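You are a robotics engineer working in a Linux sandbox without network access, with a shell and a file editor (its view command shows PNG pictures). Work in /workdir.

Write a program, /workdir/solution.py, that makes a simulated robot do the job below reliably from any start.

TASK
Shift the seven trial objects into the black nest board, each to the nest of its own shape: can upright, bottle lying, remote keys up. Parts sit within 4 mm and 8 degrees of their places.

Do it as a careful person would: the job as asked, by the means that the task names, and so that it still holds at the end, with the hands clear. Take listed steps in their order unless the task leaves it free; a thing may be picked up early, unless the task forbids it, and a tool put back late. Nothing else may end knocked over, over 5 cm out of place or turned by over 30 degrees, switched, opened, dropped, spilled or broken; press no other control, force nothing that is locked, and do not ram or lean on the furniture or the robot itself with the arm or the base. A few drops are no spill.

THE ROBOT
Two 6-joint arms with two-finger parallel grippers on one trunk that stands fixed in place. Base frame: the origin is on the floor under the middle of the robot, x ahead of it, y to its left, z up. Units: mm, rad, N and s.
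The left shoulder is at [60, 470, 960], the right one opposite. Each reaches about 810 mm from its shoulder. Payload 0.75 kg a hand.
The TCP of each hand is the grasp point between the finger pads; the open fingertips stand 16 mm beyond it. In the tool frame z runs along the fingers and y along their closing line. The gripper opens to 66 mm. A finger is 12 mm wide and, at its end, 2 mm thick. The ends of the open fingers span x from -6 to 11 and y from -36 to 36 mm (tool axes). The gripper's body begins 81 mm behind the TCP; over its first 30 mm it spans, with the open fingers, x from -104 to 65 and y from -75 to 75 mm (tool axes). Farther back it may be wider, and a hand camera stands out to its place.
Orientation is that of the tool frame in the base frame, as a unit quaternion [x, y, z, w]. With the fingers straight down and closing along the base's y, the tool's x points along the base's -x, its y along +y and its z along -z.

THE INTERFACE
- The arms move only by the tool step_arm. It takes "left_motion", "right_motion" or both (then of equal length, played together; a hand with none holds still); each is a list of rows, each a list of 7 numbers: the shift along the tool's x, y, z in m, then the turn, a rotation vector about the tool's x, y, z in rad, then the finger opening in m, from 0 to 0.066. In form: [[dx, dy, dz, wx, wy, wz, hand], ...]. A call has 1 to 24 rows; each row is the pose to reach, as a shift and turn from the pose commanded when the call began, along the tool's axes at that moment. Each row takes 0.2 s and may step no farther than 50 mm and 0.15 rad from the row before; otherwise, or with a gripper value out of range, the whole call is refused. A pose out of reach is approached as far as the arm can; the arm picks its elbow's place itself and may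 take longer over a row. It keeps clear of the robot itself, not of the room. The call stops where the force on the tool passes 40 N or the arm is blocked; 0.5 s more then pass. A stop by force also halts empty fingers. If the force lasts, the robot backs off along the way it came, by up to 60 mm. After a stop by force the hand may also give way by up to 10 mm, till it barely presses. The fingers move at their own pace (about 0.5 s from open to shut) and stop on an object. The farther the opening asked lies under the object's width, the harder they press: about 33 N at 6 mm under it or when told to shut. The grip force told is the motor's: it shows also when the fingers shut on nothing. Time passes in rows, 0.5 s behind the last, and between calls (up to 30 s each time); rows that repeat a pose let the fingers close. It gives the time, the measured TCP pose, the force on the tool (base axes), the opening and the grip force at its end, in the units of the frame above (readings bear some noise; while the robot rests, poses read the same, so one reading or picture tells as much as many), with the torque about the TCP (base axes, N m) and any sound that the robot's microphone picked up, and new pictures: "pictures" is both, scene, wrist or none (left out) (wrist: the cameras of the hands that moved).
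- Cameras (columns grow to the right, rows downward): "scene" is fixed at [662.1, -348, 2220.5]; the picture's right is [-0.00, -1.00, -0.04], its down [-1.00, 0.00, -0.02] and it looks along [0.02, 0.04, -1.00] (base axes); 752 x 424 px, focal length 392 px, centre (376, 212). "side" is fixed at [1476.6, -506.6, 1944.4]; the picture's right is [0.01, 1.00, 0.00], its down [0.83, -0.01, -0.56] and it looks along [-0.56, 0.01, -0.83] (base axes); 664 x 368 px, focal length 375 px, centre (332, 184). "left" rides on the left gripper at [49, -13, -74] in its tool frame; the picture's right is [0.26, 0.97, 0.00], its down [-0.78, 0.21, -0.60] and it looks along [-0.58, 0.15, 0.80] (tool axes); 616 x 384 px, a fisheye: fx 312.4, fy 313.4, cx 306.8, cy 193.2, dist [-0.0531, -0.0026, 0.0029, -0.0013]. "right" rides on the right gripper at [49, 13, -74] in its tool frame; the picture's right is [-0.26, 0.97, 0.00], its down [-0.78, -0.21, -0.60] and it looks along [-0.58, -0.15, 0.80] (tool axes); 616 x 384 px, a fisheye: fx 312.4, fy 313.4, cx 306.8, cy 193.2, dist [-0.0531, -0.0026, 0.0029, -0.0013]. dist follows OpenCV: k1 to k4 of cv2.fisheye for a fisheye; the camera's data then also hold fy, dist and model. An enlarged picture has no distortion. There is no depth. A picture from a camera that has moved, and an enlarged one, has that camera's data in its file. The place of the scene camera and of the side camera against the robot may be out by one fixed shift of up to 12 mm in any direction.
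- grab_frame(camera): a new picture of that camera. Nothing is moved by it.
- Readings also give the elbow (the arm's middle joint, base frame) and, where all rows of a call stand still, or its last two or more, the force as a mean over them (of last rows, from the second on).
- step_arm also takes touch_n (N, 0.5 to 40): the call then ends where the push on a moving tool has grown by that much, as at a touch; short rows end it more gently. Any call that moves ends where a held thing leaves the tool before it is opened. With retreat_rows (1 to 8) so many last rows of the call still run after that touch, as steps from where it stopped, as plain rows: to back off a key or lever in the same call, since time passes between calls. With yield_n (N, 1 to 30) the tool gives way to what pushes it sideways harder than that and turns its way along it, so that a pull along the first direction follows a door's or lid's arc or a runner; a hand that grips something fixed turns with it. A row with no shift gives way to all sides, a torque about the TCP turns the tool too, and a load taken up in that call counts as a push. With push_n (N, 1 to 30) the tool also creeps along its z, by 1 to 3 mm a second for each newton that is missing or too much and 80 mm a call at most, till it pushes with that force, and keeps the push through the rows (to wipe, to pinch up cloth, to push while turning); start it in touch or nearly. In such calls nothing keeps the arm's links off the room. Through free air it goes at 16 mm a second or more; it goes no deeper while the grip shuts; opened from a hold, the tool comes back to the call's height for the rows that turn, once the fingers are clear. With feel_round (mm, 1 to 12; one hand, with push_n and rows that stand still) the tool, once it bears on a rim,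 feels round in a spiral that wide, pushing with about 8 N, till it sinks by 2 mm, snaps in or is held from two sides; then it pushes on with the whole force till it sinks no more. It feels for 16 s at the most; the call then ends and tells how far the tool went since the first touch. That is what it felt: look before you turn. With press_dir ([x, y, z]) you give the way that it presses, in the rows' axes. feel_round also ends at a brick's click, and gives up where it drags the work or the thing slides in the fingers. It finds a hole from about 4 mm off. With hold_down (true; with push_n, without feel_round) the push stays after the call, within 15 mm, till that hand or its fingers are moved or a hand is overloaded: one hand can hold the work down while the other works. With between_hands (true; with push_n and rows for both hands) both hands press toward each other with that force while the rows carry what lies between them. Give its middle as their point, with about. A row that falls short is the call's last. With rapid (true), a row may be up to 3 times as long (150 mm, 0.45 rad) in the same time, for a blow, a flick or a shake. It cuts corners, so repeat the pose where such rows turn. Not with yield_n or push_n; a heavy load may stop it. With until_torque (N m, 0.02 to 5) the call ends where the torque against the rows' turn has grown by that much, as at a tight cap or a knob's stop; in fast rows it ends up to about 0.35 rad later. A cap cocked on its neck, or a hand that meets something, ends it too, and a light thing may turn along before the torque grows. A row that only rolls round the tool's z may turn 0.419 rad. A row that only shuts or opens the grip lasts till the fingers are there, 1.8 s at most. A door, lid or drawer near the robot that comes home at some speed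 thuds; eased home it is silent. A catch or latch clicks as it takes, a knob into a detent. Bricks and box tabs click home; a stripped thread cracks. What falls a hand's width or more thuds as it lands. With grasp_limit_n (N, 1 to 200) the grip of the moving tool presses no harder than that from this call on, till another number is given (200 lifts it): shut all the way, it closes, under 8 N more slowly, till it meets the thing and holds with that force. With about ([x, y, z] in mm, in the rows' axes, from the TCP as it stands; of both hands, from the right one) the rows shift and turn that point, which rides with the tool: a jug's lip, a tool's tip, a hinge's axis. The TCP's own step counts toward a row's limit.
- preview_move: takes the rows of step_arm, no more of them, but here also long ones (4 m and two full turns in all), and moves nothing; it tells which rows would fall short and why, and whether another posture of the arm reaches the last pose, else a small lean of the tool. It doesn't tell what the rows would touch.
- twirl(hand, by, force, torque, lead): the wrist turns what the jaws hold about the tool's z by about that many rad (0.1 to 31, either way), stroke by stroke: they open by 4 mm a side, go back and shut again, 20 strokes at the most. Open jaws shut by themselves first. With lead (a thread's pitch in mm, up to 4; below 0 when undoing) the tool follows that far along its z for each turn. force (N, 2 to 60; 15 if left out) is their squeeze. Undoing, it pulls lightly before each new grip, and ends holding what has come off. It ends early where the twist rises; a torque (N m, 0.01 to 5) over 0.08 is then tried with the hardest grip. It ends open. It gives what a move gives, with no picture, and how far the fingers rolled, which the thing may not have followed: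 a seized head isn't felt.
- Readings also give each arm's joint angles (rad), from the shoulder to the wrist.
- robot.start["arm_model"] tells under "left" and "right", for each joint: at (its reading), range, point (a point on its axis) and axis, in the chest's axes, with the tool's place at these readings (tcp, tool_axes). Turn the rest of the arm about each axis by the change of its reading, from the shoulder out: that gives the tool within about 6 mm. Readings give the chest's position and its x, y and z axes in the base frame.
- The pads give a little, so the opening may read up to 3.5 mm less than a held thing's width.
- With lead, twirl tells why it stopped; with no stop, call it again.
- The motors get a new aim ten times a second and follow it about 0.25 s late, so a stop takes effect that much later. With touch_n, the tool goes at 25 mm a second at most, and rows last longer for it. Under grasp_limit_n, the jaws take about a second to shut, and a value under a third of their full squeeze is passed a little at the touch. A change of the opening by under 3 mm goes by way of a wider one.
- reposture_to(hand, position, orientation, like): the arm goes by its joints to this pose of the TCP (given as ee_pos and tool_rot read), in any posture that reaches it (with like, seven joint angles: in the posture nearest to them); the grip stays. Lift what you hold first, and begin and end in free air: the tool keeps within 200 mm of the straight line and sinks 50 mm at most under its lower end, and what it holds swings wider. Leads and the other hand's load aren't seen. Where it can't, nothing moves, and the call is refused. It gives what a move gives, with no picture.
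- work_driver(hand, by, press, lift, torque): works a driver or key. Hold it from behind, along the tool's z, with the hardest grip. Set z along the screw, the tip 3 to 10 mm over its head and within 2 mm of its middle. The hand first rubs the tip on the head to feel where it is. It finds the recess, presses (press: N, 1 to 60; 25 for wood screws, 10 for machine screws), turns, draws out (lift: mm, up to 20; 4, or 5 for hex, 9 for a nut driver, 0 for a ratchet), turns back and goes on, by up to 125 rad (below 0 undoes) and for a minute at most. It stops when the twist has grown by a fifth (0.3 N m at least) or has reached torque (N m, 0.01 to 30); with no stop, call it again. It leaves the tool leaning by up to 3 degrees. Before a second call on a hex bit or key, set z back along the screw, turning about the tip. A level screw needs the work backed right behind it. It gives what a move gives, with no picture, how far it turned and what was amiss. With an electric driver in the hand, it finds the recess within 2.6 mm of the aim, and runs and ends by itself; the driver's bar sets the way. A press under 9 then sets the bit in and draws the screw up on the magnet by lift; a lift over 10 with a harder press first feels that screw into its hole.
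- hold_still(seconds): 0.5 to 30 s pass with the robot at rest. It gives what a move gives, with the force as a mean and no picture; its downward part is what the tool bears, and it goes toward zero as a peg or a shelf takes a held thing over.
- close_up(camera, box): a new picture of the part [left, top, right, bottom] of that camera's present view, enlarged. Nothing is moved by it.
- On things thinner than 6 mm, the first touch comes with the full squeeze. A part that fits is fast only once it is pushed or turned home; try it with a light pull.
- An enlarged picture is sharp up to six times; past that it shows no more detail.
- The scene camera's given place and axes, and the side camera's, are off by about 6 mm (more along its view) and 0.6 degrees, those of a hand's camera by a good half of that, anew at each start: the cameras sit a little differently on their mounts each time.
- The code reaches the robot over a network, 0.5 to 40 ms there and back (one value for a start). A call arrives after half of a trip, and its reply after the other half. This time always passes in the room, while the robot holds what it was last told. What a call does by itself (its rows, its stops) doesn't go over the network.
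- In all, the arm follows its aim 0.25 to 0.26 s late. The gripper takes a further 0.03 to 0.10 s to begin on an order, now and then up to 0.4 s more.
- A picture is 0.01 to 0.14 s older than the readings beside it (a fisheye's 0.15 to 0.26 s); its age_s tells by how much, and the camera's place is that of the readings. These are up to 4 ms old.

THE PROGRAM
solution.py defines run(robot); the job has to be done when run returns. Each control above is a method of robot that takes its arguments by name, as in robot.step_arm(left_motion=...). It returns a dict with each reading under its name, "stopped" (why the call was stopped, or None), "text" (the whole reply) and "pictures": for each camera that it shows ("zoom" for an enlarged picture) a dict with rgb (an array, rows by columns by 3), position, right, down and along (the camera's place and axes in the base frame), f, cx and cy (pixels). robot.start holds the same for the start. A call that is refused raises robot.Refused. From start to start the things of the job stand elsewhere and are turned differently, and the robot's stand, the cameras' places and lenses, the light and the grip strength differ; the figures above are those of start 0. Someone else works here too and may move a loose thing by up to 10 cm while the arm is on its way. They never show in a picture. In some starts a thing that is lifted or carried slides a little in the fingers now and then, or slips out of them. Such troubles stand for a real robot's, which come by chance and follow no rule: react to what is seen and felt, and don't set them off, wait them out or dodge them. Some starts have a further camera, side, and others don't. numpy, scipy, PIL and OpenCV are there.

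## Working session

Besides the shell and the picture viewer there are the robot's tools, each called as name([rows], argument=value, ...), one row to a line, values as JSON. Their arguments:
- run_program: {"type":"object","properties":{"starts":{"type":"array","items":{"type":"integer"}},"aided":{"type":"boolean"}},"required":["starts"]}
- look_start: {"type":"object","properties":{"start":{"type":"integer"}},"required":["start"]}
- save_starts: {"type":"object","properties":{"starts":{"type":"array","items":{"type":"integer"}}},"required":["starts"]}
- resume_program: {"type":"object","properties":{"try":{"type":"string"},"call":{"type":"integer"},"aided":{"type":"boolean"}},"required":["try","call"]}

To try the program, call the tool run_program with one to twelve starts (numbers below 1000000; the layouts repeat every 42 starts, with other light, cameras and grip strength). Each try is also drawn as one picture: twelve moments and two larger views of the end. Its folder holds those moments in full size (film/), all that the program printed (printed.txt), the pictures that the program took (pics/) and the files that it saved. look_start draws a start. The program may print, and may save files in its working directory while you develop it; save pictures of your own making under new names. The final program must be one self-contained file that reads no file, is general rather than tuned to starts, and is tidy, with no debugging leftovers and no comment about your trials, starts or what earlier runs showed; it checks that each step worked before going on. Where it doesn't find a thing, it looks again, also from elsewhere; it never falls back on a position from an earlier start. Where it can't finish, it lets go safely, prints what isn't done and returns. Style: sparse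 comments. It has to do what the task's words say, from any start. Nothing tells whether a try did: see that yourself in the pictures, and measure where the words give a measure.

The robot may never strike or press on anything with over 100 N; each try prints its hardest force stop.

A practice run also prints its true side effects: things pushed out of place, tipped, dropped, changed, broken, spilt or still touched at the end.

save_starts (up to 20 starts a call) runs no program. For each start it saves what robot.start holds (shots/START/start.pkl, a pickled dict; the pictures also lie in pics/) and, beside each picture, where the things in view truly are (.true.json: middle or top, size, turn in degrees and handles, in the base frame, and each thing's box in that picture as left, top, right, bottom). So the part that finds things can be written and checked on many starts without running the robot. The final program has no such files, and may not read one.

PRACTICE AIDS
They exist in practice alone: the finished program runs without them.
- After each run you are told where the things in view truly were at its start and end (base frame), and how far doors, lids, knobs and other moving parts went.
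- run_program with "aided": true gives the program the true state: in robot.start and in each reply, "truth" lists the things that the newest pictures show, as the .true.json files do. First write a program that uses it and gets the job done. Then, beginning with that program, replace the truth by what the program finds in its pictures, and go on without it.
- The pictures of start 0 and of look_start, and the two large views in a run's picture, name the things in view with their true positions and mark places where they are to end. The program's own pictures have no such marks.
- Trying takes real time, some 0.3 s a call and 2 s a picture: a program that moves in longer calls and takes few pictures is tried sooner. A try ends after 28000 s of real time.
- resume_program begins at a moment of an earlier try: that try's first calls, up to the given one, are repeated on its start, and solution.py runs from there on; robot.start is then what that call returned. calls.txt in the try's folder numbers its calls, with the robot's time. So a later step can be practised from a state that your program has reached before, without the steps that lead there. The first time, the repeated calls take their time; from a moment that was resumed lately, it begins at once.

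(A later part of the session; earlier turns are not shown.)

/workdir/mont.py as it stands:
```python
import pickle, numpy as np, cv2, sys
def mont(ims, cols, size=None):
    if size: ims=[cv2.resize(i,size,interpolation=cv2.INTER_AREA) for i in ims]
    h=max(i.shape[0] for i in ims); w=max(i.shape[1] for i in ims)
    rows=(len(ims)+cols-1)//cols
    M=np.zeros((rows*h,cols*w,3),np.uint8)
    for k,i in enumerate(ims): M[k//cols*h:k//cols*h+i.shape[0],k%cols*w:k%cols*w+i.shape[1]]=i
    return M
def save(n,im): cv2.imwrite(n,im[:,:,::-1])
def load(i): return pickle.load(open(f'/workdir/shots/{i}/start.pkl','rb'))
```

```bash
cd /workdir; cat src/e_find.py src/f_plan.py
```

```text
from d_arm import *
# ---------------------------------------------------------------- finding things

NEST_MARKS = [(pose[:3, 3], colour) for _, pose, colour in BOARD.nests.values() if colour != BRIGHT]
BARE_BOARD = np.array([(x, y, BOARD_TOP) for x in (5, 80) for y in range(-130, 131, 52)])
WORK_AREA = np.array([(-150, -260), (330, -260), (330, 470), (-150, 470)], float)


def flat_doubt(mm, degrees):
    return spread(mm, mm, 0.2, 0.003, 0.003, degrees * DEG)


def loose_doubt(mm, degrees):
    return spread(mm, mm, mm, degrees * DEG, degrees * DEG, degrees * DEG)


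def heading(v):
    return np.arctan2(v[1], v[0])


def reaches_for(view, point, *mm):
    return [max(3.0, r * view.f / norm(point - view.eye)) for r in mm]


def find_board(view, camera_doubt):
    """The board, by pairs of its coloured nests; the view's pose is corrected on it."""
    blobs = {}
    for _, colour in NEST_MARKS:
        points, areas = view.blobs(colour, TABLE + 10)
        blobs[colour] = points[(areas > 120) & (areas < 5000)][:25]
    guesses = []
    for (a, first), (b, second) in itertools.combinations(NEST_MARKS, 2):
        for p, q in itertools.product(blobs[first], blobs[second]):
            if norm(a - b) > 100 and abs(norm(p - q) / norm(a - b) - 1) < 0.12:
                rot = rot_z(heading(q - p) - heading(b - a))
                guesses.append(frame([*((p + q - rot @ (a + b)) / 2)[:2], TABLE], rot))

    def likeness(pose):
        dark = view.tint(place(pose, BARE_BOARD), DARK) > 0.6
        return sum(view.tint(place(pose, [point]), colour)[0] for point, colour in NEST_MARKS) + 3 * dark.mean()

    for pose in sorted(guesses, key=likeness, reverse=True)[:4]:
        board, view.pose = Item(BOARD, pose, flat_doubt(20, 6)), view.prior
        left = fit(view, [board], reaches_for(view, pose[:3, 3], 14, 10, 6, 4, 3, 2, 1.5), camera_doubt)
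        if board.match > 0.5 and board.seen > 100:
            return board.pose, left
    view.pose = view.prior
    return None, None


def agreement(view, item, others, reach):
    samples = visible(view, item, others)
    if len(samples) < 12:
        return 0.0
    offset, found = view.edges(samples, reach)
    return (found * np.exp(-(offset / reach) ** 2)).mean()


def fit_round(view, shape, rest, point, on_board, others):
    """The best fit of a shape whose coloured patch is at a point, over all its headings."""
    doubt = loose_doubt(8, 12) if on_board else flat_doubt(15, 20)
    reaches = reaches_for(view, point, 10, 7, 5, 3, 2, 1.5)
    rots = [rot_z(a * DEG) @ rest for a in np.linspace(0, 360, 29, endpoint=False)]
    guesses = [Item(shape, shape.resting(np.r_[(point - rot @ shape.spot)[:2], TABLE + 13 * on_board], rot), doubt)
               for rot in rots]
    scores = np.array([agreement(view, guess, others, reaches[2]) for guess in guesses])
    peaks = scores * (scores >= np.maximum(np.roll(scores, 1), np.roll(scores, -1)))
    chosen = [guesses[k] for k in np.argsort(-peaks)[:4]]
    for item in chosen:
        fit(view, [item], reaches, others=others)
    return max(chosen, key=lambda item: item.match * (item.seen > 15))


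def find_shape(view, shape, board, others):
    """The best fit of a shape round the patches of its colour, standing or lying, or None."""
    empty = [board @ pose for name, (_, pose, colour) in BOARD.nests.items() if colour == shape.colour
             and agreement(view, Item(Board([name]), board), others[1:], 3) > 0.62]
    best, best_score = None, 0.4
    for rest in [np.eye(3)] + shape.rests:
        height = place(shape.resting(TABLE * Z, rest), shape.spot)[2]
        points, areas = view.blobs(shape.colour, height)
        for k in np.argsort(-areas):
            point, pixel = points[k], view.project(points[k:k + 1])
            local = place(inverse(board), point)
            if not shape.area / 100 < areas[k] < shape.area or beyond(WORK_AREA, local[:2]) > 0:
                continue
            if any(norm(view.ground(pixel, nest[2, 3] + 5) - nest[:3, 3]) < 16 for nest in empty):
                continue
            on_board = BOARD.solid.gap(frame(), np.r_[local[:2], 8]) < 0
            if on_board:
                point = view.ground(pixel, height + 13)[0]
            item = fit_round(view, shape, rest, point, on_board, others)
            score = item.match - 0.2 * on_board - 0.1 * (rest[2, 2] < 0.9)
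            if item.match > 0.55 and score > best_score:
                best, best_score = item, score
            if best_score > 0.85:
                return best
    return best


def aim_roughly(view, marks):
    """Turns the view's camera till the coloured marks fall on their colours."""
    sweep = np.arange(-10, 10.1, 1.0) * DEG
    turns = Rotation.from_rotvec(list(itertools.product(sweep, sweep, sweep[::4]))).as_matrix()
    layers = cv2.GaussianBlur(view.layers[..., :4], (0, 0), 4), cv2.GaussianBlur(view.layers[..., 4:], (0, 0), 4)
    layers, scores = np.dstack(layers), np.zeros(len(turns))
    for point, colour in marks:
        local = (point - view.eye) @ view.pose[:3, :3] @ turns
        flat = view.middle + view.f * local[:, :2] / np.maximum(local[:, 2:], 1)
        inside = view.shows(flat)
        scores[inside] += layers[flat[inside, 1].astype(int), flat[inside, 0].astype(int), colour]
    view.pose = view.pose @ frame(rot=turns[(scores - 2 * (3 - np.trace(turns, axis1=1, axis2=2))).argmax()])
from e_find import *
# ---------------------------------------------------------------- planning

TIP, PAD = np.array([4.2, 0, 16]), np.array([4.2, 0, 9])
TILTS = np.arange(-48, 49, 6) * DEG
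PLAY = 5.0
RELAY_COST = 3.0


def box(x0, x1, y0, y1, top):
    return np.array([(x, y, top) for x in (x0, x1) for y in (y0, y1)], float)


def grid(xs, ys, z, step):
    xs, ys = (np.linspace(a, b, int((b - a) / step) + 2) for a, b in (xs, ys))
    return np.array([(x, y, z) for x in xs for y in ys])


def hand_points():
    """Points over the hand's underside, and for each the side to which it moves as the fingers open."""
    cuts = np.column_stack([np.interp(np.r_[-16:25:5, 32:70:9], -FINGER[:, 0], column) for column in FINGER.T])
    finger = np.array([(x, y, z) for z, x0, x1, _, y in cuts for x in np.linspace(x0, x1, 3 if z > -20 else 5)] +
                      [(x, y, z) for z, x0, x1, y, _ in cuts for x in (x0, x1)])
    body = np.vstack([grid((-38, 38), (-75, 75), -81, 16), grid((-104, -45), (-30, 30), -81, 16),
                      grid((40, 65), (-28, 28), -60, 16)])
    sides = np.r_[np.ones(len(finger)), -np.ones(len(finger)), np.zeros(len(body))]
    return np.vstack([finger, finger * [1, -1, 1], body]), sides


HAND_POINTS, HAND_SIDES = hand_points()
# Room kept free: round the robot's own mounting, and, in the board's frame, for what stands behind the board.
MOUNTING = [box(100, 195, -700, 700, 862)]
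BEHIND_BOARD = [box(123, 500, -330, 135, 32), box(140, 500, -330, 118, 82), box(218, 500, 110, 400, 50)]
SPARE_TABLE = grid((-85, 165), (195, 375), 0, 25)
TABLE_EDGES = np.array([(-120, -400), (500, -400), (500, 405), (-120, 405)], float)


class Relief:
    """The heights of all that stands on the table, widened by a tight, an easy and a wide margin."""

    CORNER, CELL = np.array([100.0, -700.0]), 1.5

    def __init__(self, bodies):
        heights = np.full((900, 560), TABLE, np.float32)
        for corners in sorted(bodies, key=lambda c: c[:, 2].max()):
            hull = cv2.convexHull(((corners[:, :2] - self.CORNER) / self.CELL * 16).astype(np.int32))
            cv2.fillConvexPoly(heights, hull, float(corners[:, 2].max()), shift=4)
        self.tight, self.easy = (cv2.dilate(heights, cv2.getStructuringElement(cv2.MORPH_ELLIPSE, (n, n))) for n in (3, 11))
        self.wide = cv2.dilate(heights, np.ones((25, 25)))

    def under(self, heights, points):
        cells = np.clip((points[..., :2] - self.CORNER) / self.CELL + 0.5, 0, [559, 899]).astype(int)
        return heights[cells[..., 1], cells[..., 0]] - points[..., 2]

    def sunk(self, heights, poses, openings):
        """How deep the hand would be in something at each pose."""
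        points = HAND_POINTS @ poses[:, :3, :3].transpose(0, 2, 1) + poses[:, None, :3, 3]
        points += (HAND_SIDES * np.reshape(openings, (-1, 1)) / 2)[..., None] * poses[:, None, :3, 1]
        return (self.under(heights, points) + 0.07 * norm(HAND_POINTS - TIP)).max(1) - 1


def grips_of(shape, pose):
    """Tool poses in the shape's frame that grip it as it lies, with the widths gripped and their costs."""
    heights = place(pose, shape.corners)[:, 2]
    found = []
    for axis, middle, cost in shape.holds:
        way = pose[:3, :3] @ axis
        if abs(way[2]) > 0.45:
            continue
        for y, tilt, depth in itertools.product((way, -way), TILTS, shape.depths):
            x = np.cross(Z, y) / norm(np.cross(Z, y))
            rot = np.column_stack([x, y, np.cross(x, y)]) @ rot_y(tilt)
            tip = max(heights.min() + 6.5, heights.max() - depth) + 5 * abs(np.sin(tilt))
            tool = frame(np.r_[(place(pose, middle) - rot @ PAD)[:2], tip - rot[2] @ TIP], rot)
            found.append((inverse(pose) @ tool, shape.width(axis, middle), cost + 0.7 * (depth < shape.depths[0])))
    return [np.array(column) for column in zip(*found)] or [np.zeros((0, 4, 4)), np.zeros(0), np.zeros(0)]


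def off_the_board(tools, board):
    """How much higher a tool must stay over a nest so that its fingertips clear the board."""
    tips = tools[..., 2, 3] + tools[..., 2, :3] @ TIP - 5 * abs(tools[..., 2, 0])
    return np.maximum(0, board[2, 3] + BOARD_TOP + 1.5 - tips)


def effort(arm, relief, tools, widths):
    """The cost of each tool pose for an arm; infinite where it is out of reach or not clear."""
    q, far = arm.joints_for(frame(20 * Z) @ tools)
    lean = np.arccos(np.clip(-tools[:, 2, 2], -1, 1))
    cost = (lean / (32 * DEG)) ** 2 * np.where(tools[:, 2, 0] < 0, 1.3, 1) + (np.maximum(far - 555, 0) / 35) ** 2
    cost += 0.03 * q[:, 5] ** 2
    fine = (far < 591) & (far > 200) & (abs(q[:, 5]) < 2.8) & (q[:, 4] > 0.4) & (q[:, 4] < 2.05) & (lean < 56 * DEG)
    cost[~fine] = np.inf
    for heights, penalty in ((relief.tight, np.inf), (relief.easy, 1.0)):
        some = np.flatnonzero(np.isfinite(cost))
        for part in np.array_split(some, len(some) // 2000 + 1):
            cost[part[relief.sunk(heights, tools[part], widths[part] + 2 * PLAY) > 0]] += penalty
    return cost


class Plan:
    """One carry: the arm, its grip in the thing's frame, and the pose at which the thing is put down."""

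    def __init__(self, cost=np.inf, arm=None, grip=None, width=0.0, goal=None, to_nest=False):
        self.cost, self.arm, self.grip, self.width, self.goal, self.to_nest = cost, arm, grip, width, goal, to_nest


class Planner:
    """Plans the way of one shape to its nest, straight or by way of a free spot where it is gripped anew."""

    def __init__(self, shape, arms, board, relief):
        self.shape, self.arms, self.board, self.relief = shape, arms, board, relief
        self.nest = board @ BOARD.nests[shape.name][1] @ shape.resting(0 * Z, np.eye(3))

    def offers(self, pose):
        grips, widths, costs = grips_of(self.shape, pose)
        return [(arm, grips, widths, costs + effort(arm, self.relief, pose @ grips, widths)) for arm in self.arms]

    def nesting(self, arm, grips, widths):
        tools = self.nest @ grips
        lift = off_the_board(tools, self.board)
        tools[:, 2, 3] += lift
        return effort(arm, self.relief, tools, widths) + np.where(lift > 6.5, np.inf, 0.1 * lift)

    def cheapest(self, arm, spots, grips, widths, costs):
        """For each spot, the cost and index of the best of a few grips of each lean."""
        lean = np.round(grips[:, 2, 0] * 10)
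        order = [k for k in np.argsort(costs) if np.isfinite(costs[k])]
        few = np.array([k for level in set(lean) for k in [k for k in order if lean[k] == level][:2]], int)
        if not len(few):
            return np.full(len(spots), np.inf), np.zeros(len(spots), int)
        tools = (spots[:, None] @ grips[few]).reshape(-1, 4, 4)
        total = effort(arm, self.relief, tools, np.tile(widths[few], len(spots))).reshape(len(spots), -1) + costs[few]
        return total.min(1), few[total.argmin(1)]

    def spots(self):
        """Upright poses on free table, each with the cost of going on from there to the nest."""
        spots = np.array([self.board @ self.shape.resting(point, rot_z(a * DEG))
                          for point in SPARE_TABLE for a in range(0, 360, 24)])
        foot = np.vstack([self.shape.corners[::3] * k for k in (1, 0.6, 0.2)])
        feet = foot @ spots[:, :3, :3].transpose(0, 2, 1) + spots[:, None, :3, 3]
        feet[..., 2] = TABLE + 1
        inside = beyond(TABLE_EDGES, place(inverse(self.board), feet)[..., :2]).max(1) < -10
        spots = spots[inside & (self.relief.under(self.relief.easy, feet).max(1) < 0)]
        grips, widths, costs = grips_of(self.shape, self.nest)
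        onward = [self.cheapest(arm, spots, grips, widths, costs + self.nesting(arm, grips, widths))[0] for arm in self.arms]
        return spots, np.min(onward, 0)

    def best(self, offers, detour=RELAY_COST, within=np.inf):
        """The best plan from grips on offer; plans by way of a spot are sought only if they may cost less than within."""
        plan, legs = Plan(), []
        for arm, grips, widths, costs in offers:
            pairs = [(k, turn) for k in np.flatnonzero(np.isfinite(costs)) for turn in self.shape.turns]
            if pairs:
                index, turns = (np.array(column) for column in zip(*pairs))
                upright = turns @ grips[index]
                costs = np.where(upright[:, 2, 2] < -0.55, costs[index], np.inf)
                legs.append((arm, grips[index], turns, upright, widths[index], costs))
        for arm, grips, turns, upright, widths, costs in legs:
            total = costs + self.nesting(arm, upright, widths)
            k = total.argmin()
            if total[k] < plan.cost:
                plan = Plan(total[k], arm, grips[k], widths[k], self.nest @ turns[k], True)
        if legs and min(plan.cost, within) > detour + min(leg[-1].min() for leg in legs):
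            spots, onward = self.spots()
            spots, onward = spots[np.isfinite(onward)], onward[np.isfinite(onward)]
            for arm, grips, turns, upright, widths, costs in legs if len(spots) else ():
                total, which = self.cheapest(arm, spots, upright, widths, costs)
                total += onward + detour
                n, k = total.argmin(), which[total.argmin()]
                if total[n] < plan.cost:
                    plan = Plan(total[n], arm, grips[k], widths[k], spots[n] @ turns[k])
        return plan
```

```bash
cd /workdir; cat src/g_job.py; cat dev.py
```

```text
from f_plan import *
# ---------------------------------------------------------------- the job

REACHED = np.array([(x, y, TABLE) for x in (190, 720) for y in (-500, 330)])
FIXED_DOUBT = spread(8, 8, 10, 0.012, 0.012, 0.012)
HELD_DOUBT = spread(3, 1.2, 3, 2.5 * DEG, 6 * DEG, 3 * DEG)


class Setback(Exception):
    """Something is not as expected; the table has to be looked over again."""


class Thing:
    def __init__(self, shape):
        self.shape, self.name = shape, shape.name
        self.pose = self.doubt = None
        self.seated, self.tries = False, 0


class Job:
    def __init__(self, robot):
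        self.robot = robot
        self.arms = [Arm(robot, 'left'), Arm(robot, 'right')]
        self.things = [Thing(shape) for shape in SHAPES]
        self.board, self.cameras = None, {}
        self.arm = self.load = self.grip = None

    # -- what is where

    def standing(self, but=None):
        return [t for t in self.things if t.pose is not None and t is not self.load and t is not but]

    def relief(self, but=None):
        fixed = [place(self.board, body) for body in BEHIND_BOARD + [BOARD.corners]]
        return Relief(MOUNTING + fixed + [place(t.pose, t.shape.corners) for t in self.standing(but)])

    def scenery(self, but=None):
        return [Item(BOARD, self.board)] + [Item(t.shape, t.pose, t.doubt) for t in self.standing(but)]

    def misfit(self, thing):
        """How far a thing is from lying in its nest: shift and turn."""
        nest = self.board @ BOARD.nests[thing.name][1] @ thing.shape.resting(0 * Z, np.eye(3))
        turn = min(norm(twist_to(nest @ turn, thing.pose)[3:]) for turn in thing.shape.turns)
        return norm(nest[:3, 3] - thing.pose[:3, 3]), angle(thing.pose[:3, 2], Z) if thing.name == 'can' else turn

    def fixed_view(self, camera, area):
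        picture = self.robot.start['pictures'][camera]
        whole = View(picture, self.cameras.get(camera, camera_pose(picture)))
        flat = np.clip(whole.project(np.r_[area, area + 60 * Z]), 0, whole.size)
        low, high = flat.min(0), flat.max(0)
        if (high - low).min() < 20:
            return whole
        zoom = self.robot.close_up(camera=camera, box=[int(v) for v in (*low, *high)])
        return View(zoom['pictures']['zoom'], whole.pose)

    def search(self, view, things):
        """Looks for things in a view and returns those that it does not show."""
        missing = []
        for thing in things:
            others, item = self.scenery(thing), None
            if thing.pose is not None:
                item = Item(thing.shape, thing.pose, thing.doubt)
                fit(view, [item], reaches_for(view, thing.pose[:3, 3], 3, 2), others=others)
                if item.match > 0.6 and item.seen > 15:
                    continue
            item = find_shape(view, thing.shape, self.board, others)
            if item:
                flat = item.doubt[2, 2] < 1
                thing.pose, thing.doubt, thing.seated = item.pose, flat_doubt(2, 3) if flat else loose_doubt(5, 10), False
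                note('found', thing.name, item.match, place(inverse(self.board), item.pose[:3, 3]), flat)
            else:
                missing.append(thing)
        return missing

    def survey(self):
        """Finds the board and all things, with the fixed cameras and then, if need be, from the hands."""
        for arm in sorted(self.arms, key=lambda arm: arm is not self.arm):
            arm.park()
        missing = [thing for thing in self.things if thing is not self.load]
        for camera in [name for name in ('scene', 'side') if name in self.robot.start['pictures']]:
            if missing and camera not in self.cameras:
                view = self.fixed_view(camera, REACHED)
                board, _ = find_board(view, FIXED_DOUBT)
                if board is not None:
                    self.board = board if self.board is None else self.board
                    self.cameras[camera] = self.board @ inverse(board) @ view.pose
                    note('board', camera, board[:3, 3], heading(board[:3, 0]) / DEG)
            if missing and camera in self.cameras:
                area = np.array([(x, y, 0) for x in (-120, 240) for y in (-165, 420)])
                missing = self.search(self.fixed_view(camera, place(self.board, area)), missing)
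        for thing in missing:
            if not thing.seated:
                thing.pose = None
        missing = [thing for thing in missing if thing.pose is None]
        for side, x, y in ((1, 380, -200), (0, 400, 120), (1, 440, -60), (0, 500, 170), (1, 330, -330)):
            if missing:
                view = self.overview(self.arms[side], np.array([x, y, TABLE]))
                missing = self.search(view, missing) if view else missing
        note('missing', [thing.name for thing in missing])

    def overview(self, arm, point):
        """Looks at a point of the table from high up; on first use this calibrates the arm."""
        for other in self.arms:
            if other is not arm:
                other.park()
        self.arm = arm
        way = (point - arm.shoulder) * [1, 1, 0]
        rot = rot_z(heading(way)) @ rot_y(np.pi - 8 * DEG)
        pose = frame(np.r_[(point - 45 * way / norm(way))[:2], TABLE + 190], rot)
        if arm.tool[2, 3] < TABLE + 170:
            arm.rise(TABLE + 190 - arm.tool[2, 3])
        arm.set_opening(OPEN)
        arm.sweep(arm.joints_for(pose)[0])
        view = arm.snap()
        arm.calibrated = arm.calibrated or arm.find_mount(view)
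        if self.board is None:
            view = arm.placed(view)
            self.board, left = find_board(view, arm.camera_doubt())
            return None if self.board is None else view
        return self.locate(arm, view, True)[0]

    def locate(self, arm, view, roughly=False):
        """Fits the board and the things to a hand's picture; corrects the arm and the things by it."""
        things, doubt = self.standing(), arm.camera_doubt()
        held = [(self.load.shape.solid, inverse(self.grip @ arm.mount))] if self.load else []
        for rough in [True] if roughly else [False, True]:
            view, items = arm.placed(view, held), self.scenery()
            if rough:
                marks = [(place(self.board, point), colour) for point, colour in NEST_MARKS]
                aim_roughly(view, marks + [(t.pose[:3, 3], t.shape.colour) for t in things if t.name != 'remote'])
                fixed = [Item(item.shape, item.pose) for item in items]
                doubt = doubt + spread(2, 2, 2, 0.01, 0.01, 0.01)
                fit(view, fixed, (36, 28, 20, 14), doubt)
            fit(view, items, (14, 10, 6), doubt)
            good = [item for item in items if item.seen > 15 and item.match > 0.45]
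            matched = sum(item.seen * item.match for item in good)
            if matched > max(60, 0.35 * sum(item.seen for item in items)):
                break
        else:
            note('not located', arm.name, [(item.seen, round(item.match, 2)) for item in items])
            return None, {}
        left = fit(view, good, (5, 4, 3), doubt, [item for item in items if item not in good])
        before = arm.tool
        arm.learn(view.pose, left)
        note('located', arm.name, rough, twist_to(before, arm.tool) * [1, 1, 1, 1 / DEG, 1 / DEG, 1 / DEG], *['%s %d/%.2f' % (getattr(m.shape, 'name', 'board')[:3], m.seen, m.match) for m in items if m.seen > 15])
        for thing, item in zip(things, items[1:]):
            if item in good:
                thing.pose, thing.doubt = item.pose, 0.5 * (item.error + item.doubt)
                thing.doubt = thing.doubt + flat_doubt(0.3, 0.3) / 4
        return view, dict(zip(things, items[1:]))

    def prepare(self, arm):
        for other in self.arms:
            if other is not arm:
                other.park()
        self.arm = arm
        for spot in ((0, 170), (-20, 100), (20, 250), (-40, 30)):
            if arm.calibrated and arm.doubt[4, 4] < 0.02 ** 2:
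                break
            self.overview(arm, place(self.board, [spot[0], spot[1] + 40 * arm.side, 0]))
        else:
            raise Setback('the hand camera does not recognise the table')
        if not arm.synced:
            arm.rise(max(0, TABLE + 170 - arm.tool[2, 3]))
            arm.posture(arm.q)

    # -- carrying

    def sunk(self, relief, poses):
        """How deep the hand or its load would be in something, with a wide margin."""
        depth = relief.sunk(relief.wide, poses, max(self.arm.opening, self.arm.width)).max()
        if self.load:
            corners = place(inverse(self.grip), self.load.shape.corners)
            points = np.vstack([corners * k + corners.mean(0) * (1 - k) for k in (1, 0.5)])
            depth = max(depth, max(relief.under(relief.wide, place(pose, points)).max() for pose in poses))
        return depth

    def travel(self, pose):
        """Goes up, across as low as is safe, and down to a pose."""
        arm, relief = self.arm, self.relief()
        start = arm.tool
        level = min(start[2, 3], pose[2, 3])
        for _ in range(4):
            ends = [shifted(end, max(0, level - end[2, 3]) * Z) for end in (start, pose)]
            joints = np.linspace(*(arm.joints_for(end)[0] for end in ends), 30)
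            lack = self.sunk(relief, np.array([arm.tool_at(q) for q in joints])) + 14
            if lack < 1:
                break
            level += lack
        if ends[0][2, 3] > start[2, 3] + 3:
            arm.move(ends[0])
        arm.sweep(joints[-1])
        arm.move(pose)

    def sight(self, thing):
        """Takes a hand's picture and makes sure of a thing's pose in it."""
        view, items = self.locate(self.arm, self.arm.snap())
        if view is None:
            raise Setback('the table does not look as expected')
        item = items[thing]
        if item.match < 0.7:
            looser = Item(thing.shape, item.prior, loose_doubt(6, 10))
            fit(view, [looser], (30, 22, 16, 11, 7, 4, 3), others=self.scenery(thing))
            note('looser', thing.name, looser.seen, looser.match, twist_to(item.prior, looser.pose) * [1, 1, 1, 1 / DEG, 1 / DEG, 1 / DEG])
            if looser.match > item.match + 0.1:
                item = looser
                thing.pose, thing.doubt = item.pose, loose_doubt(1.5, 2)
        if item.match < 0.5 or item.seen < 20:
            thing.pose, thing.seated = None, False
            raise Setback('the %s is not where it was' % thing.name)
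        shift, turn = self.misfit(thing)
        thing.seated = shift < 3.2 and turn < 6 * DEG
        note('sighted', thing.name, thing.pose[:3, 3], heading(thing.pose[:3, 0]) / DEG, shift, turn / DEG)

    def pick(self, thing, plan):
        """Takes a thing up; returns early if a close look shows that the plan no longer fits."""
        arm, planned = plan.arm, thing.pose
        self.prepare(arm)
        relief, grasp = self.relief(thing), (thing.pose @ plan.grip)[None]
        play = next((play for play in (11, 8) if relief.sunk(relief.easy, grasp, plan.width + 2 * play)[0] <= 0), PLAY)
        arm.opening = min(OPEN, plan.width + 2 * play)
        for clear in (40, 6):
            grasp = thing.pose @ plan.grip
            above = place(thing.pose, thing.shape.corners)[:, 2].max() + clear - place(grasp, TIP)[2]
            if clear > 10:
                self.travel(shifted(grasp, max(above, self.sunk(self.relief(), grasp[None]) + 14) * Z))
            else:
                arm.move(shifted(grasp, above * Z), 12)
            self.sight(thing)
            change = twist_to(planned, thing.pose)
            if thing.seated or norm(change[:3]) > 6 or norm(change[3:]) > 8 * DEG:
                return
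        grasp = thing.pose @ plan.grip
        arm.move(shifted(grasp, 0.5 * above * Z), 8)
        arm.move(grasp, 8)
        note('grasp', twist_to(grasp, arm.tool) * [1, 1, 1, 1 / DEG, 1 / DEG, 1 / DEG])
        arm.set_opening(0)
        note('width', arm.width, plan.width)
        if not -5 < arm.width - plan.width < 3:
            self.release(plan.width + 2 * play)
            raise Setback('the %s is not gripped well' % thing.name)
        self.load, self.grip = thing, inverse(thing.pose) @ arm.tool
        self.grip[:3, 3] += self.grip[:3, 1] * ((plan.grip[:3, 3] - self.grip[:3, 3]) @ self.grip[:3, 1])
        self.play, self.held_width = play, arm.width
        arm.rise(25)
        self.check_load(arm.snap())

    def check_load(self, view):
        """Measures how the load sits in the fingers."""
        if self.arm.width < self.held_width - 6:
            raise Setback('the %s has slipped out' % self.load.name)
        item = Item(self.load.shape, inverse(self.grip), HELD_DOUBT)
        fit(view, [item], (20, 14, 10, 7, 5, 4, 3))
        note('held', self.load.name, item.seen, item.match, twist_to(item.prior, item.pose) * [1, 1, 1, 1 / DEG, 1 / DEG, 1 / DEG], self.arm.width)
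        if item.match > 0.4:
            self.grip = inverse(item.pose)

    def put(self, plan):
        """Lowers the load onto its goal, aiming by the hand's camera, and lets go."""
        arm, thing = self.arm, self.load
        rim = BOARD_TOP - NEST_FLOOR if plan.to_nest else 0

        def aim(height):
            tool = plan.goal @ self.grip
            return shifted(tool, max(height, off_the_board(tool, self.board) * plan.to_nest) * Z)

        self.travel(aim(max(rim + 22, self.sunk(self.relief(), aim(0)[None]) * 0 + 0)))
        for height in (rim + 7, rim + 2.5):
            view = arm.snap()
            self.check_load(view)
            self.locate(arm, view)
            arm.move(aim(height), 6)
            note('aim', height, twist_to(aim(height), arm.tool) * [1, 1, 1, 1 / DEG, 1 / DEG, 1 / DEG])
        for height in (4.5, 0.5)[not plan.to_nest:]:
            arm.move(aim(height), 4)
            note('down', height, twist_to(aim(height), arm.tool) * [1, 1, 1, 1 / DEG, 1 / DEG, 1 / DEG])
        relief = self.relief()
        play = next((play for play in (8, 6) if relief.sunk(relief.tight, arm.tool[None], plan.width + 2 * play + 3)[0] <= 2), PLAY)
        thing.pose, thing.doubt = plan.goal, flat_doubt(1, 1.5) + loose_doubt(0.7, 1)
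        self.release(plan.width + 2 * play)
        self.sight(thing)

    def release(self, opening):
        arm = self.arm
        arm.set_opening(opening)
        self.load = None
        arm.move(shifted(arm.tool, 50 * Z), 10)

    # -- order of work

    def planner(self, thing):
        return Planner(thing.shape, self.arms, self.board, self.relief(thing))

    def choose(self):
        """The thing to move next and its plan: the easiest, but the tall can as early as may be."""
        best, lowest = (None, None), np.inf
        for thing in self.standing():
            if not thing.seated:
                extra = thing.tries - 5 * (thing.name == 'can')
                planner = self.planner(thing)
                plan = planner.best(planner.offers(thing.pose), within=lowest - extra)
                if plan.cost + extra < lowest:
                    best, lowest = (thing, plan), plan.cost + extra
        return best

    def step(self):
        thing, plan = self.choose()
        if thing is None:
            return False
        note('PLAN', thing.name, plan.arm.name, plan.cost, plan.to_nest, np.arcsin((thing.pose @ plan.grip)[2, 0]) / DEG)
        self.pick(thing, plan)
        if self.load:
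            self.put(plan)
        return True

    def recover(self):
        arm = self.arm
        if self.load:
            self.load.pose = None
            self.release(OPEN)
        self.survey()

    def run(self):
        self.survey()
        for _ in range(25):
            try:
                if self.board is None or not self.step():
                    break
            except (Setback, Stopped) as trouble:
                note('TROUBLE', trouble)
                self.recover()
        for arm in sorted(self.arms, key=lambda arm: arm is not self.arm):
            arm.park()
        left = [thing.name for thing in self.things if not thing.seated]
        print('Not in their nests: ' + ', '.join(left) if left else 'All seven objects are in their nests.')


def run(robot):
    Job(robot).run()
import sys, glob, pickle, time, numpy as np, cv2
sys.path.insert(0,'/workdir/src'); np.set_printoptions(precision=2,suppress=True,linewidth=170)
from mont import *
from e_find import *
def overlay(view,samples,k=1,gamma=0.75):
    im=(255*np.clip(view.rgb,0,1)**gamma).astype(np.uint8)
    if k!=1: im=cv2.resize(im,None,fx=k,fy=k,interpolation=cv2.INTER_CUBIC)
    if len(samples):
        off,ok=view.edges(samples,4)
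        for p,o,f in zip(view.project(samples[:,:3]),off,ok):
            c=(0,255,0) if f and abs(o)<2 else (255,0,255)
            cv2.circle(im,tuple(((p+.5)*k*16-8).astype(int)),16,c,-1,cv2.LINE_AA,4)
    return im
NM={'mini can':'can','mini bottle':'bottle','mini remote':'remote','wooden cube':'cube'}
SH={s.name:s for s in SHAPES}
def true_pose(t):
    n=NM.get(t['name'],t['name']); a=t['yaw']*DEG; c=np.array(t['centre'],float); c[2]=SH[n].resting(TABLE*Z,np.eye(3))[2,3]
    if n=='bottle': a+=np.pi
    if n in('oval block','six-sided prism','three-sided prism'): a+=np.pi/2
    if n=='three-sided prism': c-=rot_z(a)@[5.9,0,0]
    return n,frame(c,rot_z(a))
def truths(T): return dict(true_pose(t) for t in T if NM.get(t['name'],t['name']) in SH)
def off(shape,a,b):
    return min((twist_to(a@t,b) for t in shape.turns),key=lambda w:norm(w[3:]))*[1,1,1,1/DEG,1/DEG,1/DEG]
```

```bash
cd /workdir; cat t_plan.py t_find.py; cut -c1-220 plan_all.txt; ls runs; ls shots | head -100 | tr '\n' ' '
```

```text
from dev import *
from f_plan import *
import json
class R: pass
def layout(i):
    T={}
    for f in glob.glob(f'shots/{i}/pics/*.true.json'):
        j=json.load(open(f)); j=j if isinstance(j,list) else j.get('things') or j.get('truth')
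        for t in j: T.setdefault(t['name'],t)
    return frame(np.array(T['peg board']['centre'])*[1,1,0]+[-163.5,-40,750]),truths(T.values())
def lean(T): return int(round(np.degrees(np.arcsin(T[2,0]))))
if __name__=='__main__':
  for i in eval(sys.argv[1]):
    r=R(); r.start=load(i); arms=[Arm(r,h) for h in ('left','right')]; B,P=layout(i); left=set(P); out=[]; t0=time.time()
    while left and len(out)<16:
        plans={}; best=np.inf
        for n in sorted(left,key=lambda n:n!='can'):
            rel=Relief(MOUNTING+[place(B,b) for b in BEHIND_BOARD+[BOARD.corners]]+[place(P[m],SH[m].corners) for m in P if m!=n])
            pl=Planner(SH[n],arms,B,rel); bonus=5*(n=='can'); p=pl.best(pl.offers(P[n]),within=best+bonus); plans[n]=(p.cost-bonus,p); best=min(best,p.cost-bonus)
        n=min(plans,key=lambda n:plans[n][0]); p=plans[n][1]
        if not np.isfinite(p.cost): out.append('STUCK %s'%left); break
        out.append('%s%s:%s%d/%.0f'%(n[:3],'' if p.to_nest else '*',p.arm.name[0].upper(),lean(P[n]@p.grip),p.cost)); P[n]=p.goal
        if p.to_nest: left.remove(n)
    print(i,B[:2,3].round().astype(int),len(P),' '.join(out),'%.0fs'%(time.time()-t0),flush=True)
from dev import *
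ims=[]
for f in sorted(glob.glob('runs/007_*/log.pkl')):
    L=pickle.load(open(f,'rb')); T=truths(L[0][2]['truth']); peg=[t for t in L[0][2]['truth'] if t['name']=='peg board'][0]
    Bt=frame(np.array(peg['centre'])*[1,1,0]+[-163.5,-40,750])
    for t,c,r in L:
        if t not in('scene','side'): continue
        t0=time.time(); z=r['pictures']['zoom']; v=View(z,camera_pose(z)); B,left=find_board(v,spread(8,8,10,.012,.012,.012))
        if B is None: print(f,t,'no board'); continue
        its=[Item(BOARD,B)]; out=[]
        for s in SHAPES:
            m=find_shape(v,s,B,its)
            if m: its.append(m); out.append('%s %.2f %s'%(s.name[:4],m.match,off(s,inverse(Bt)@T[s.name],inverse(B)@m.pose)[[0,1,5]].round().astype(int)) if s.name in T else '')
            else: out.append(s.name+' NONE')
        print(f[9:17],t,twist_to(Bt,B)[:2].round(),' | '.join(out),'%.1fs'%(time.time()-t0))
        ims.append(cv2.resize(overlay(v,np.vstack([visible(v,m,its) for m in its])),(752,424)))
save('v/a.png',mont(ims[:6],2))
5 [ 432 -220] 7 can:R-18/1 six:R0/0 thr:R24/1 cub:R-24/2 bot*:L0/3 bot:R-6/0 rem*:L18/5 rem:R0/1 STUCK {'oval block'} 8s
6 [ 332 -220] 7 can:R-6/0 thr:R0/0 six:R0/0 cub:R-12/1 bot*:L0/3 bot:R0/0 rem*:L0/4 rem:R0/1 ova*:L12/4 ova:R0/1 40s
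7 [ 432 -170] 7 can:R30/2 six:R-12/0 ova:L24/3 thr*:L0/3 thr:R-6/0 rem*:L0/4 rem:R-6/1 bot*:L0/4 bot:R12/1 cub*:L18/5 cub:R-6/0 18s
8 [ 432 -270] 7 can:R24/1 thr:R0/0 six:R-6/0 ova:R-6/1 cub:R-24/2 bot*:L0/3 bot:R0/0 rem*:L12/4 rem:R0/1 10s
9 [ 432 -320] 7 can:R0/0 six:R0/0 cub:R0/0 bot:R6/0 thr*:L-18/4 thr:R0/0 ova:R-12/4 rem:R42/5 12s
10 [ 332 -170] 7 can:R-6/0 cub:R12/1 thr:R24/1 six:L18/1 bot:L-24/2 ova:R-24/2 rem*:L0/4 rem:R0/1 6s
11 [ 332 -170] 7 can:R18/2 cub:R-12/1 ova:L-18/1 six:L18/1 thr:L30/2 bot:L-24/3 rem*:L0/4 rem:R0/1 8s
12 [ 382 -270] 7 can:R0/0 six:R0/0 cub:R6/0 thr:R18/1 bot*:L0/3 bot:R0/0 ova:R-30/4 rem*:L-6/4 rem:R0/1 15s
13 [ 382 -120] 7 can:R36/4 six:R-6/0 ova:L0/1 thr:L24/2 bot:L-12/2 cub:R24/2 rem*:L0/4 rem:R-12/1 6s
14 [ 432 -320] 7 can:R0/0 six:R0/0 thr:R-6/0 ova:R0/1 cub:R12/1 bot:R18/1 rem:R-30/4 4s
15 [ 432 -170] 7 can:R-12/0 ova:R0/0 six:R24/2 thr:R-30/3 bot*:L0/4 bot:R12/1 rem*:L-6/4 rem:R-6/1 cub*:L12/4 cub:R6/0 14s
16 [ 432 -270] 7 can:R-6/0 six:R0/0 cub:R0/0 thr:R-18/1 ova:R-24/3 bot*:L0/3 bot:R0/0 rem*:L18/5 rem:R0/1 9s
17 [ 332 -170] 7 can:R18/1 six:R0/0 cub:R12/1 ova:R-6/1 bot:L-18/2 thr:L30/2 rem*:L0/4 rem:R0/1 6s
18 [ 432 -270] 7 can:R-6/0 six:R0/0 cub:R-6/0 thr:R-18/1 bot*:L0/3 bot:R0/0 rem:R42/6 ova:R30/6 9s
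19 [ 382 -270] 7 can:R-6/0 six:R0/0 thr:R0/0 cub:R6/0 bot*:L0/3 bot:R0/0 ova:R18/4 rem*:L12/4 rem:R0/1 15s
20 [ 432 -170] 7 can:R36/3 six:R-6/0 cub:R24/1 ova:L18/2 bot*:L0/4 bot:R12/1 rem*:L-12/4 rem:R-6/1 thr*:L18/4 thr:R-6/0 17s
21 [ 332 -170] 7 can:R-12/0 cub:R6/0 thr:R-18/1 six:L18/1 bot:L-24/2 ova:L-18/2 rem*:L0/4 rem:R0/1 5s
22 [ 432 -220] 7 can:R-12/1 six:R0/0 cub:R-12/1 bot*:L0/3 bot:R-6/0 rem*:L-6/4 rem:R0/1 thr*:L-12/4 thr:R0/0 ova:L42/8 19s
23 [ 332 -220] 7 can:R0/0 cub:R6/0 ova:R-6/1 thr:R-18/1 six:R-24/2 bot*:L0/3 bot:R0/0 rem*:L0/4 rem:R0/1 16s
24 [ 382 -270] 7 can:R0/0 thr:R0/0 six:R0/0 cub:R-6/1 bot*:L0/3 bot:R0/0 rem*:L0/4 rem:R0/1 ova*:L18/5 ova:R0/1 27s
25 [ 382 -270] 7 can:R0/0 thr:R0/0 cub:R6/0 six:R18/1 ova:R30/3 bot:R30/3 rem*:L6/4 rem:R0/1 9s
26 [ 332 -170] 7 can:R24/1 six:R-6/0 thr:R-12/1 ova:L-6/1 cub:R24/1 bot:L-30/3 rem*:L0/4 rem:R0/1 10s
27 [ 382 -270] 7 can:R0/0 thr:R0/0 six:R0/0 cub:R-6/0 bot:R18/1 ova:R-18/3 rem:R36/5 7s
Traceback (most recent call last):
  File "/workdir/t_plan.py", line 14, in <module>
    r=R(); r.start=load(i); arms=[Arm(r,h) for h in ('left','right')]; B,P=layout(i); left=set(P); out=[]; t0=time.time()
                                                                           ~~~~~~^^^
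  File "/workdir/t_plan.py", line 10, in layout
    return frame(np.array(T['peg board']['centre'])*[1,1,0]+[-163.5,-40,750]),truths(T.values())
                          ~^^^^^^^^^^^^^
KeyError: 'peg board'
002_start1
005_start0
006_start0
007_start1
007_start18
007_start30
007_start37
007_start38
007_start4
007_start7
007_start9
008_start0
008_start4
009_start0
009_start4
010_start0
010_start4
011_start1
012_start2
0 1 10 11 12 126 127 13 14 15 16 17 18 19 2 20 21 22 23 24 25 26 27 28 29 3 30 31 32 33 34 35 36 37 38 39 4 40 41 42 43 44 45 5 6 7 8 84 85 9 
```

```bash
cd /workdir; ls runs/012_start2; tr -s ' ' < runs/012_start2/notes.txt | cut -c1-170 | grep -v located | head -150
```

```text
calls.txt
film
film.png
log.pkl
notes.txt
pics
printed.txt
solution.py
 3 board scene [ 360.6 -208.1 750. ] -0.21
 4 found remote 1.00 [118.8 359. 9.5] True
 4 found cube 1.00 [ 26.3 200.1 17. ] True
 4 found three-sided prism 0.86 [ 65. 262.8 18. ] True
 4 found six-sided prism 1.00 [-41.7 200. 21. ] True
 4 found oval block 1.00 [159.1 202.4 15. ] True
 8 mount right 122 0.96 [ 1.7 4. 1.2 0. 0.1 -0.2]
 8 found bottle 0.56 [320. 56.5 17.6] True
 12 mount left 110 0.97 [ 5.5 -1.7 -4.8 -0. -0. 0. ]
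 12 found can 0.72 [-58.5 281.6 44. ] True
 12 missing []
 12 PLAN can right 0.39 True -12.00
 17 sighted can [302.6 74.6 794. ] -136.23 398.76 0.04
 19 sighted can [302.2 74.6 794. ] -136.79 398.82 0.10
 21 grasp [-0.2 0.9 1.4 0.2 0.2 -0.2]
 22 width 48.90 49.29
 24 held can 230 0.69 [-1. 0.2 -0.3 -0.3 -1.4 -0.4] 48.90
 28 held can 232 0.68 [ 1.6 -0.2 -0.8 0.5 1.7 0.2] 48.90
 29 aim 17.00 [-0.6 -0.5 -0.3 -0.1 0.3 -0.1]
 30 held can 231 0.72 [-0.1 -0. 0.1 -0. -0.1 0.2] 48.90
 31 aim 12.50 [-0.3 0.1 -0.9 0.1 -0.1 0.6]
 32 down 4.50 [-0.3 -0.4 1. 0.3 -0. -0.4]
 33 down 0.50 [ 0.4 -0.3 0.3 0. -0.1 -0.5]
 36 sighted can [ 314.7 -324.6 800.4] -165.20 1.69 3.69
 36 PLAN six-sided prism right 0.00 True 0.00
 39 sighted six-sided prism [320. -8.2 770.9] -138.22 139.87 18.01
 41 sighted six-sided prism [320.1 -8.1 770.8] -138.30 139.94 18.09
 43 grasp [ 0.2 -0.2 -0.8 0. 0. 0. ]
 44 width 33.60 34.64
 46 held six-sided prism 68 0.94 [-0.9 -0.3 0.1 0.1 -0.4 0.2] 33.60
 50 held six-sided prism 68 0.66 [ 0.3 0.1 -0.2 -0.3 0.4 0.2] 33.60
 51 aim 17.00 [-0.8 0.7 0.1 -0.1 -0. -0.3]
 52 held six-sided prism 85 0.75 [ 3.2 0.1 -2.9 2.2 4.5 -0. ] 33.60
 53 aim 12.50 [-0.3 0.6 0.7 0.1 -0.2 0. ]
 54 down 4.50 [ 0.8 1.1 7.2 0.6 -0.5 -0.3]
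 55 down 0.50 [ 2.6 3.2 10.6 1.1 -0.9 -0.4]
 58 looser six-sided prism 58 0.62 [ 2. -1. -7.6 -7.6 -6.8 3.9]
 58 sighted six-sided prism [ 318.8 -148.9 769.4] -116.59 7.95 10.91
 58 PLAN six-sided prism right 0.10 True 6.00
 61 looser six-sided prism 40 0.38 [-1.1 1. 1.6 10.2 5.2 -0.1]
 61 TROUBLE the six-sided prism is not where it was
 64 found bottle 0.73 [-28. 363.7 17.6] True
 64 found cube 1.00 [ 26.1 200.2 17. ] True
 64 found three-sided prism 0.59 [ 55. 269. 11.8] True
 64 found six-sided prism 0.96 [-50.6 57.2 29.9] False
 64 found oval block 1.00 [159.1 202.4 15. ] True
 65 missing []
 65 PLAN cube right 0.27 True -6.00
 69 sighted cube [387.4 -8.1 766.9] -91.97 261.71 1.76
 71 sighted cube [387.5 -7.8 766.9] -92.06 261.97 1.85
 73 grasp [ 0. 0.8 -0.3 -0.1 0.2 0. ]
 74 width 32.30 34.00
 76 held cube 66 0.97 [-0.1 -0.2 0.5 0.3 -0.1 0.4] 32.30
 81 held cube 66 0.65 [ 0.1 -0.2 -0.4 -0. 0.6 1.7] 32.30
 82 aim 17.00 [-0.6 -0.7 -0.5 -0.2 0.1 -0.3]
 83 held cube 73 0.56 [4. 1.3 0.4 0. 9.4 0.2] 32.30
 84 aim 12.50 [ 0.3 -0.5 -0.4 -0.2 0.1 -0.1]
 85 down 4.50 [ 2.5 1.9 1.7 0. -0.4 0.2]
 86 down 0.50 [ 2. 3. 3.9 0.6 -0.6 0.1]
 89 looser cube 49 0.96 [ -0.6 1.6 4.1 -13.4 1.5 0. ]
 89 sighted cube [ 315.7 -258.4 777.1] 89.97 4.45 13.48
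 89 PLAN cube right 0.28 True -6.00
 92 sighted cube [ 315.8 -257.7 777.8] 89.70 5.34 13.77
 94 sighted cube [ 316. -257.5 778.2] 88.96 5.70 13.31
 96 grasp [ 0.1 0.8 -0.2 0. -0.1 -0.1]
 97 width 33.00 34.00
 98 TROUBLE stopped in row 5 (right hand): the held thing left the tool; the commanded pose is now the measured one
103 found cube 1.00 [-42.6 -53.1 29.6] False
103 found three-sided prism 0.59 [ 55. 269. 11.8] True
103 found oval block 1.00 [159.1 202.4 15. ] True
104 missing []
104 PLAN cube right 0.19 True 0.00
107 sighted cube [ 316.1 -261.5 773.6] -0.11 1.72 0.50
107 PLAN bottle left 3.11 False 0.00
112 looser bottle 139 0.54 [ 5.8 -0. -8.5 5.6 -10.4 0.5]
112 sighted bottle [333.9 155.6 767.7] 177.45 299.04 92.34
114 looser bottle 166 0.51 [ 5.9 1.5 -8.7 -8.9 -8.2 -2.3]
114 TROUBLE the bottle is not where it was
117 found three-sided prism 0.59 [ 55. 269. 11.8] True
117 found oval block 1.00 [159.1 202.4 15. ] True
121 found bottle 0.60 [308.8 69.7 17.6] True
121 missing []
121 PLAN remote left 3.63 False -0.00
126 sighted remote [480.7 151.1 759.7] -172.51 440.05 82.30
128 sighted remote [481. 151.3 759.7] -172.51 440.26 82.30
130 grasp [ 0.5 0.8 1.9 -0. -0.1 0.2]
131 width 31.40 32.47
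133 held remote 173 1.00 [-1.4 0.2 -0.5 -0.5 -0.3 0.1] 31.40
137 held remote 173 0.99 [ 0.1 -0. -0.1 0.2 0.1 -0.1] 31.40
138 aim 7 [-0.7 1. 0.7 -0. 0.3 0.2]
139 held remote 173 1.00 [-0.1 0. 0.1 -0. -0.1 0. ] 31.40
140 aim 2.50 [-1.2 1.2 -2.1 0.4 0.1 -0.2]
141 down 0.50 [-0.1 -0.2 0.1 -0.1 0.1 0.1]
144 sighted remote [321.7 8.6 759.2] -168.43 305.11 78.22
144 PLAN remote right 0.60 True 0.00
150 sighted remote [321.6 8.8 759.3] -168.32 305.23 78.11
152 sighted remote [321.7 8.5 758.9] -168.22 304.99 78.01
154 grasp [-0.4 0.6 1.5 0.3 -0.1 -0.1]
155 width 31.60 32.47
157 held remote 175 1.00 [-0.3 -0.2 -1.5 0.4 -0.1 0. ] 31.60
161 held remote 179 0.98 [ 0.2 -0.1 -0.2 0.1 0.5 0.4] 31.60
162 aim 17.00 [ 0.5 0.3 -0.1 -0.2 0. 0.1]
163 held remote 179 0.97 [ 0. -0. 0. 0.1 0.1 0. ] 31.60
164 aim 12.50 [ 0.2 0.1 0.5 0.1 0.1 -0.1]
165 down 4.50 [ 0.2 -0.9 0.1 0.1 0.1 -0. ]
166 down 0.50 [-0.3 -1.2 -0.3 0. 0.1 -0. ]
169 sighted remote [ 411.2 -283.9 765.3] -90.64 1.11 0.54
169 PLAN oval block right 4.95 True -24.00
173 sighted oval block [520.6 -6.2 764.8] -123.62 220.19 56.60
175 sighted oval block [520.7 -6.3 764.8] -123.58 220.28 56.63
177 grasp [-0.6 0.1 0.5 0. 0. 0. ]
178 width 26.70 28.00
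180 held oval block 64 0.98 [-0.1 -0.3 1.5 0.5 -1.4 -0.6] 26.70
184 held oval block 65 0.68 [ 0.3 0.1 -1.2 -0.8 2.4 0.3] 26.70
185 aim 17.00 [ 3.4 0.5 2. 0.5 -0.9 -0.2]
186 held oval block 72 0.83 [ 4.5 2.7 -6.2 -1.6 1.5 4.1] 26.70
187 aim 12.50 [ 1.7 0.1 -0.6 -0.2 -0. 0.1]
188 down 4.50 [ 1.9 0.1 7.8 0.3 0. -0.1]
189 down 0.50 [ 2.2 0.2 10.7 0.4 -0.2 -0.2]
192 looser oval block 58 0.83 [-1.5 -1.1 5.1 11.8 12.2 -4.2]
192 sighted oval block [315.6 -91.1 776.1] -3.15 5.39 17.50
192 PLAN oval block right 3.30 True -5.86
195 sighted oval block [314.6 -91.2 775.8] -3.74 5.50 17.57
197 sighted oval block [314.6 -91.1 776.1] -3.54 5.81 18.27
199 grasp [ 0. -0.3 -0.9 0. 0.1 -0.1]
200 width 52.50 54.00
202 held oval block 79 0.72 [-0.3 1.1 1. -1.1 -0.1 0.7] 52.50
206 held oval block 74 0.72 [-0.1 0. 0.2 0.2 0.8 0. ] 52.50
207 aim 17.00 [ 0.9 0.9 0.5 -0.1 -0.1 -0.2]
208 held oval block 86 0.79 [ 3.7 1.1 -3.7 -2.7 6.4 -3.7] 52.50
209 aim 12.50 [1. 0.2 0.6 0. 0.1 0.1]
210 down 4.50 [ 3.5 0.3 7.6 0.3 -0.8 0.1]
211 down 0.50 [ 3.8 0.8 10. 0.6 -0.8 0.3]
214 looser oval block 49 0.55 [-1.9 -1.4 -6.9 -0. 8.8 3. ]
214 sighted oval block [315.1 -91.3 764.1] 2.79 7.24 9.30
214 PLAN oval block right 6.63 True -42.00
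217 looser oval block 62 0.47 [ 9.9 -3. 9.7 12.7 4.7 11.5]
217 TROUBLE the oval block is not where it was
220 found bottle 0.73 [-28. 363.7 17.6] True
220 found three-sided prism 0.63 [ 64.6 260.7 18. ] True
220 found oval block 0.69 [322.6 31.6 15. ] True
221 missing []
221 PLAN three-sided prism right 1.71 True -24.00
225 sighted three-sided prism [426.8 53.3 768. ] -150.51 282.30 30.29
225 PLAN three-sided prism right 1.59 True -18.00
228 sighted three-sided prism [426.3 53.6 768. ] -150.92 282.36 30.70
230 sighted three-sided prism [427.2 53.1 768. ] -151.03 282.27 30.82
232 grasp [ 1.5 1.1 3.3 0.5 -0.3 -0.4]
233 width 34.00 35.32
235 held three-sided prism 66 0.97 [-0.3 -0.2 -0.1 0. -0.7 0.6] 34.00
```

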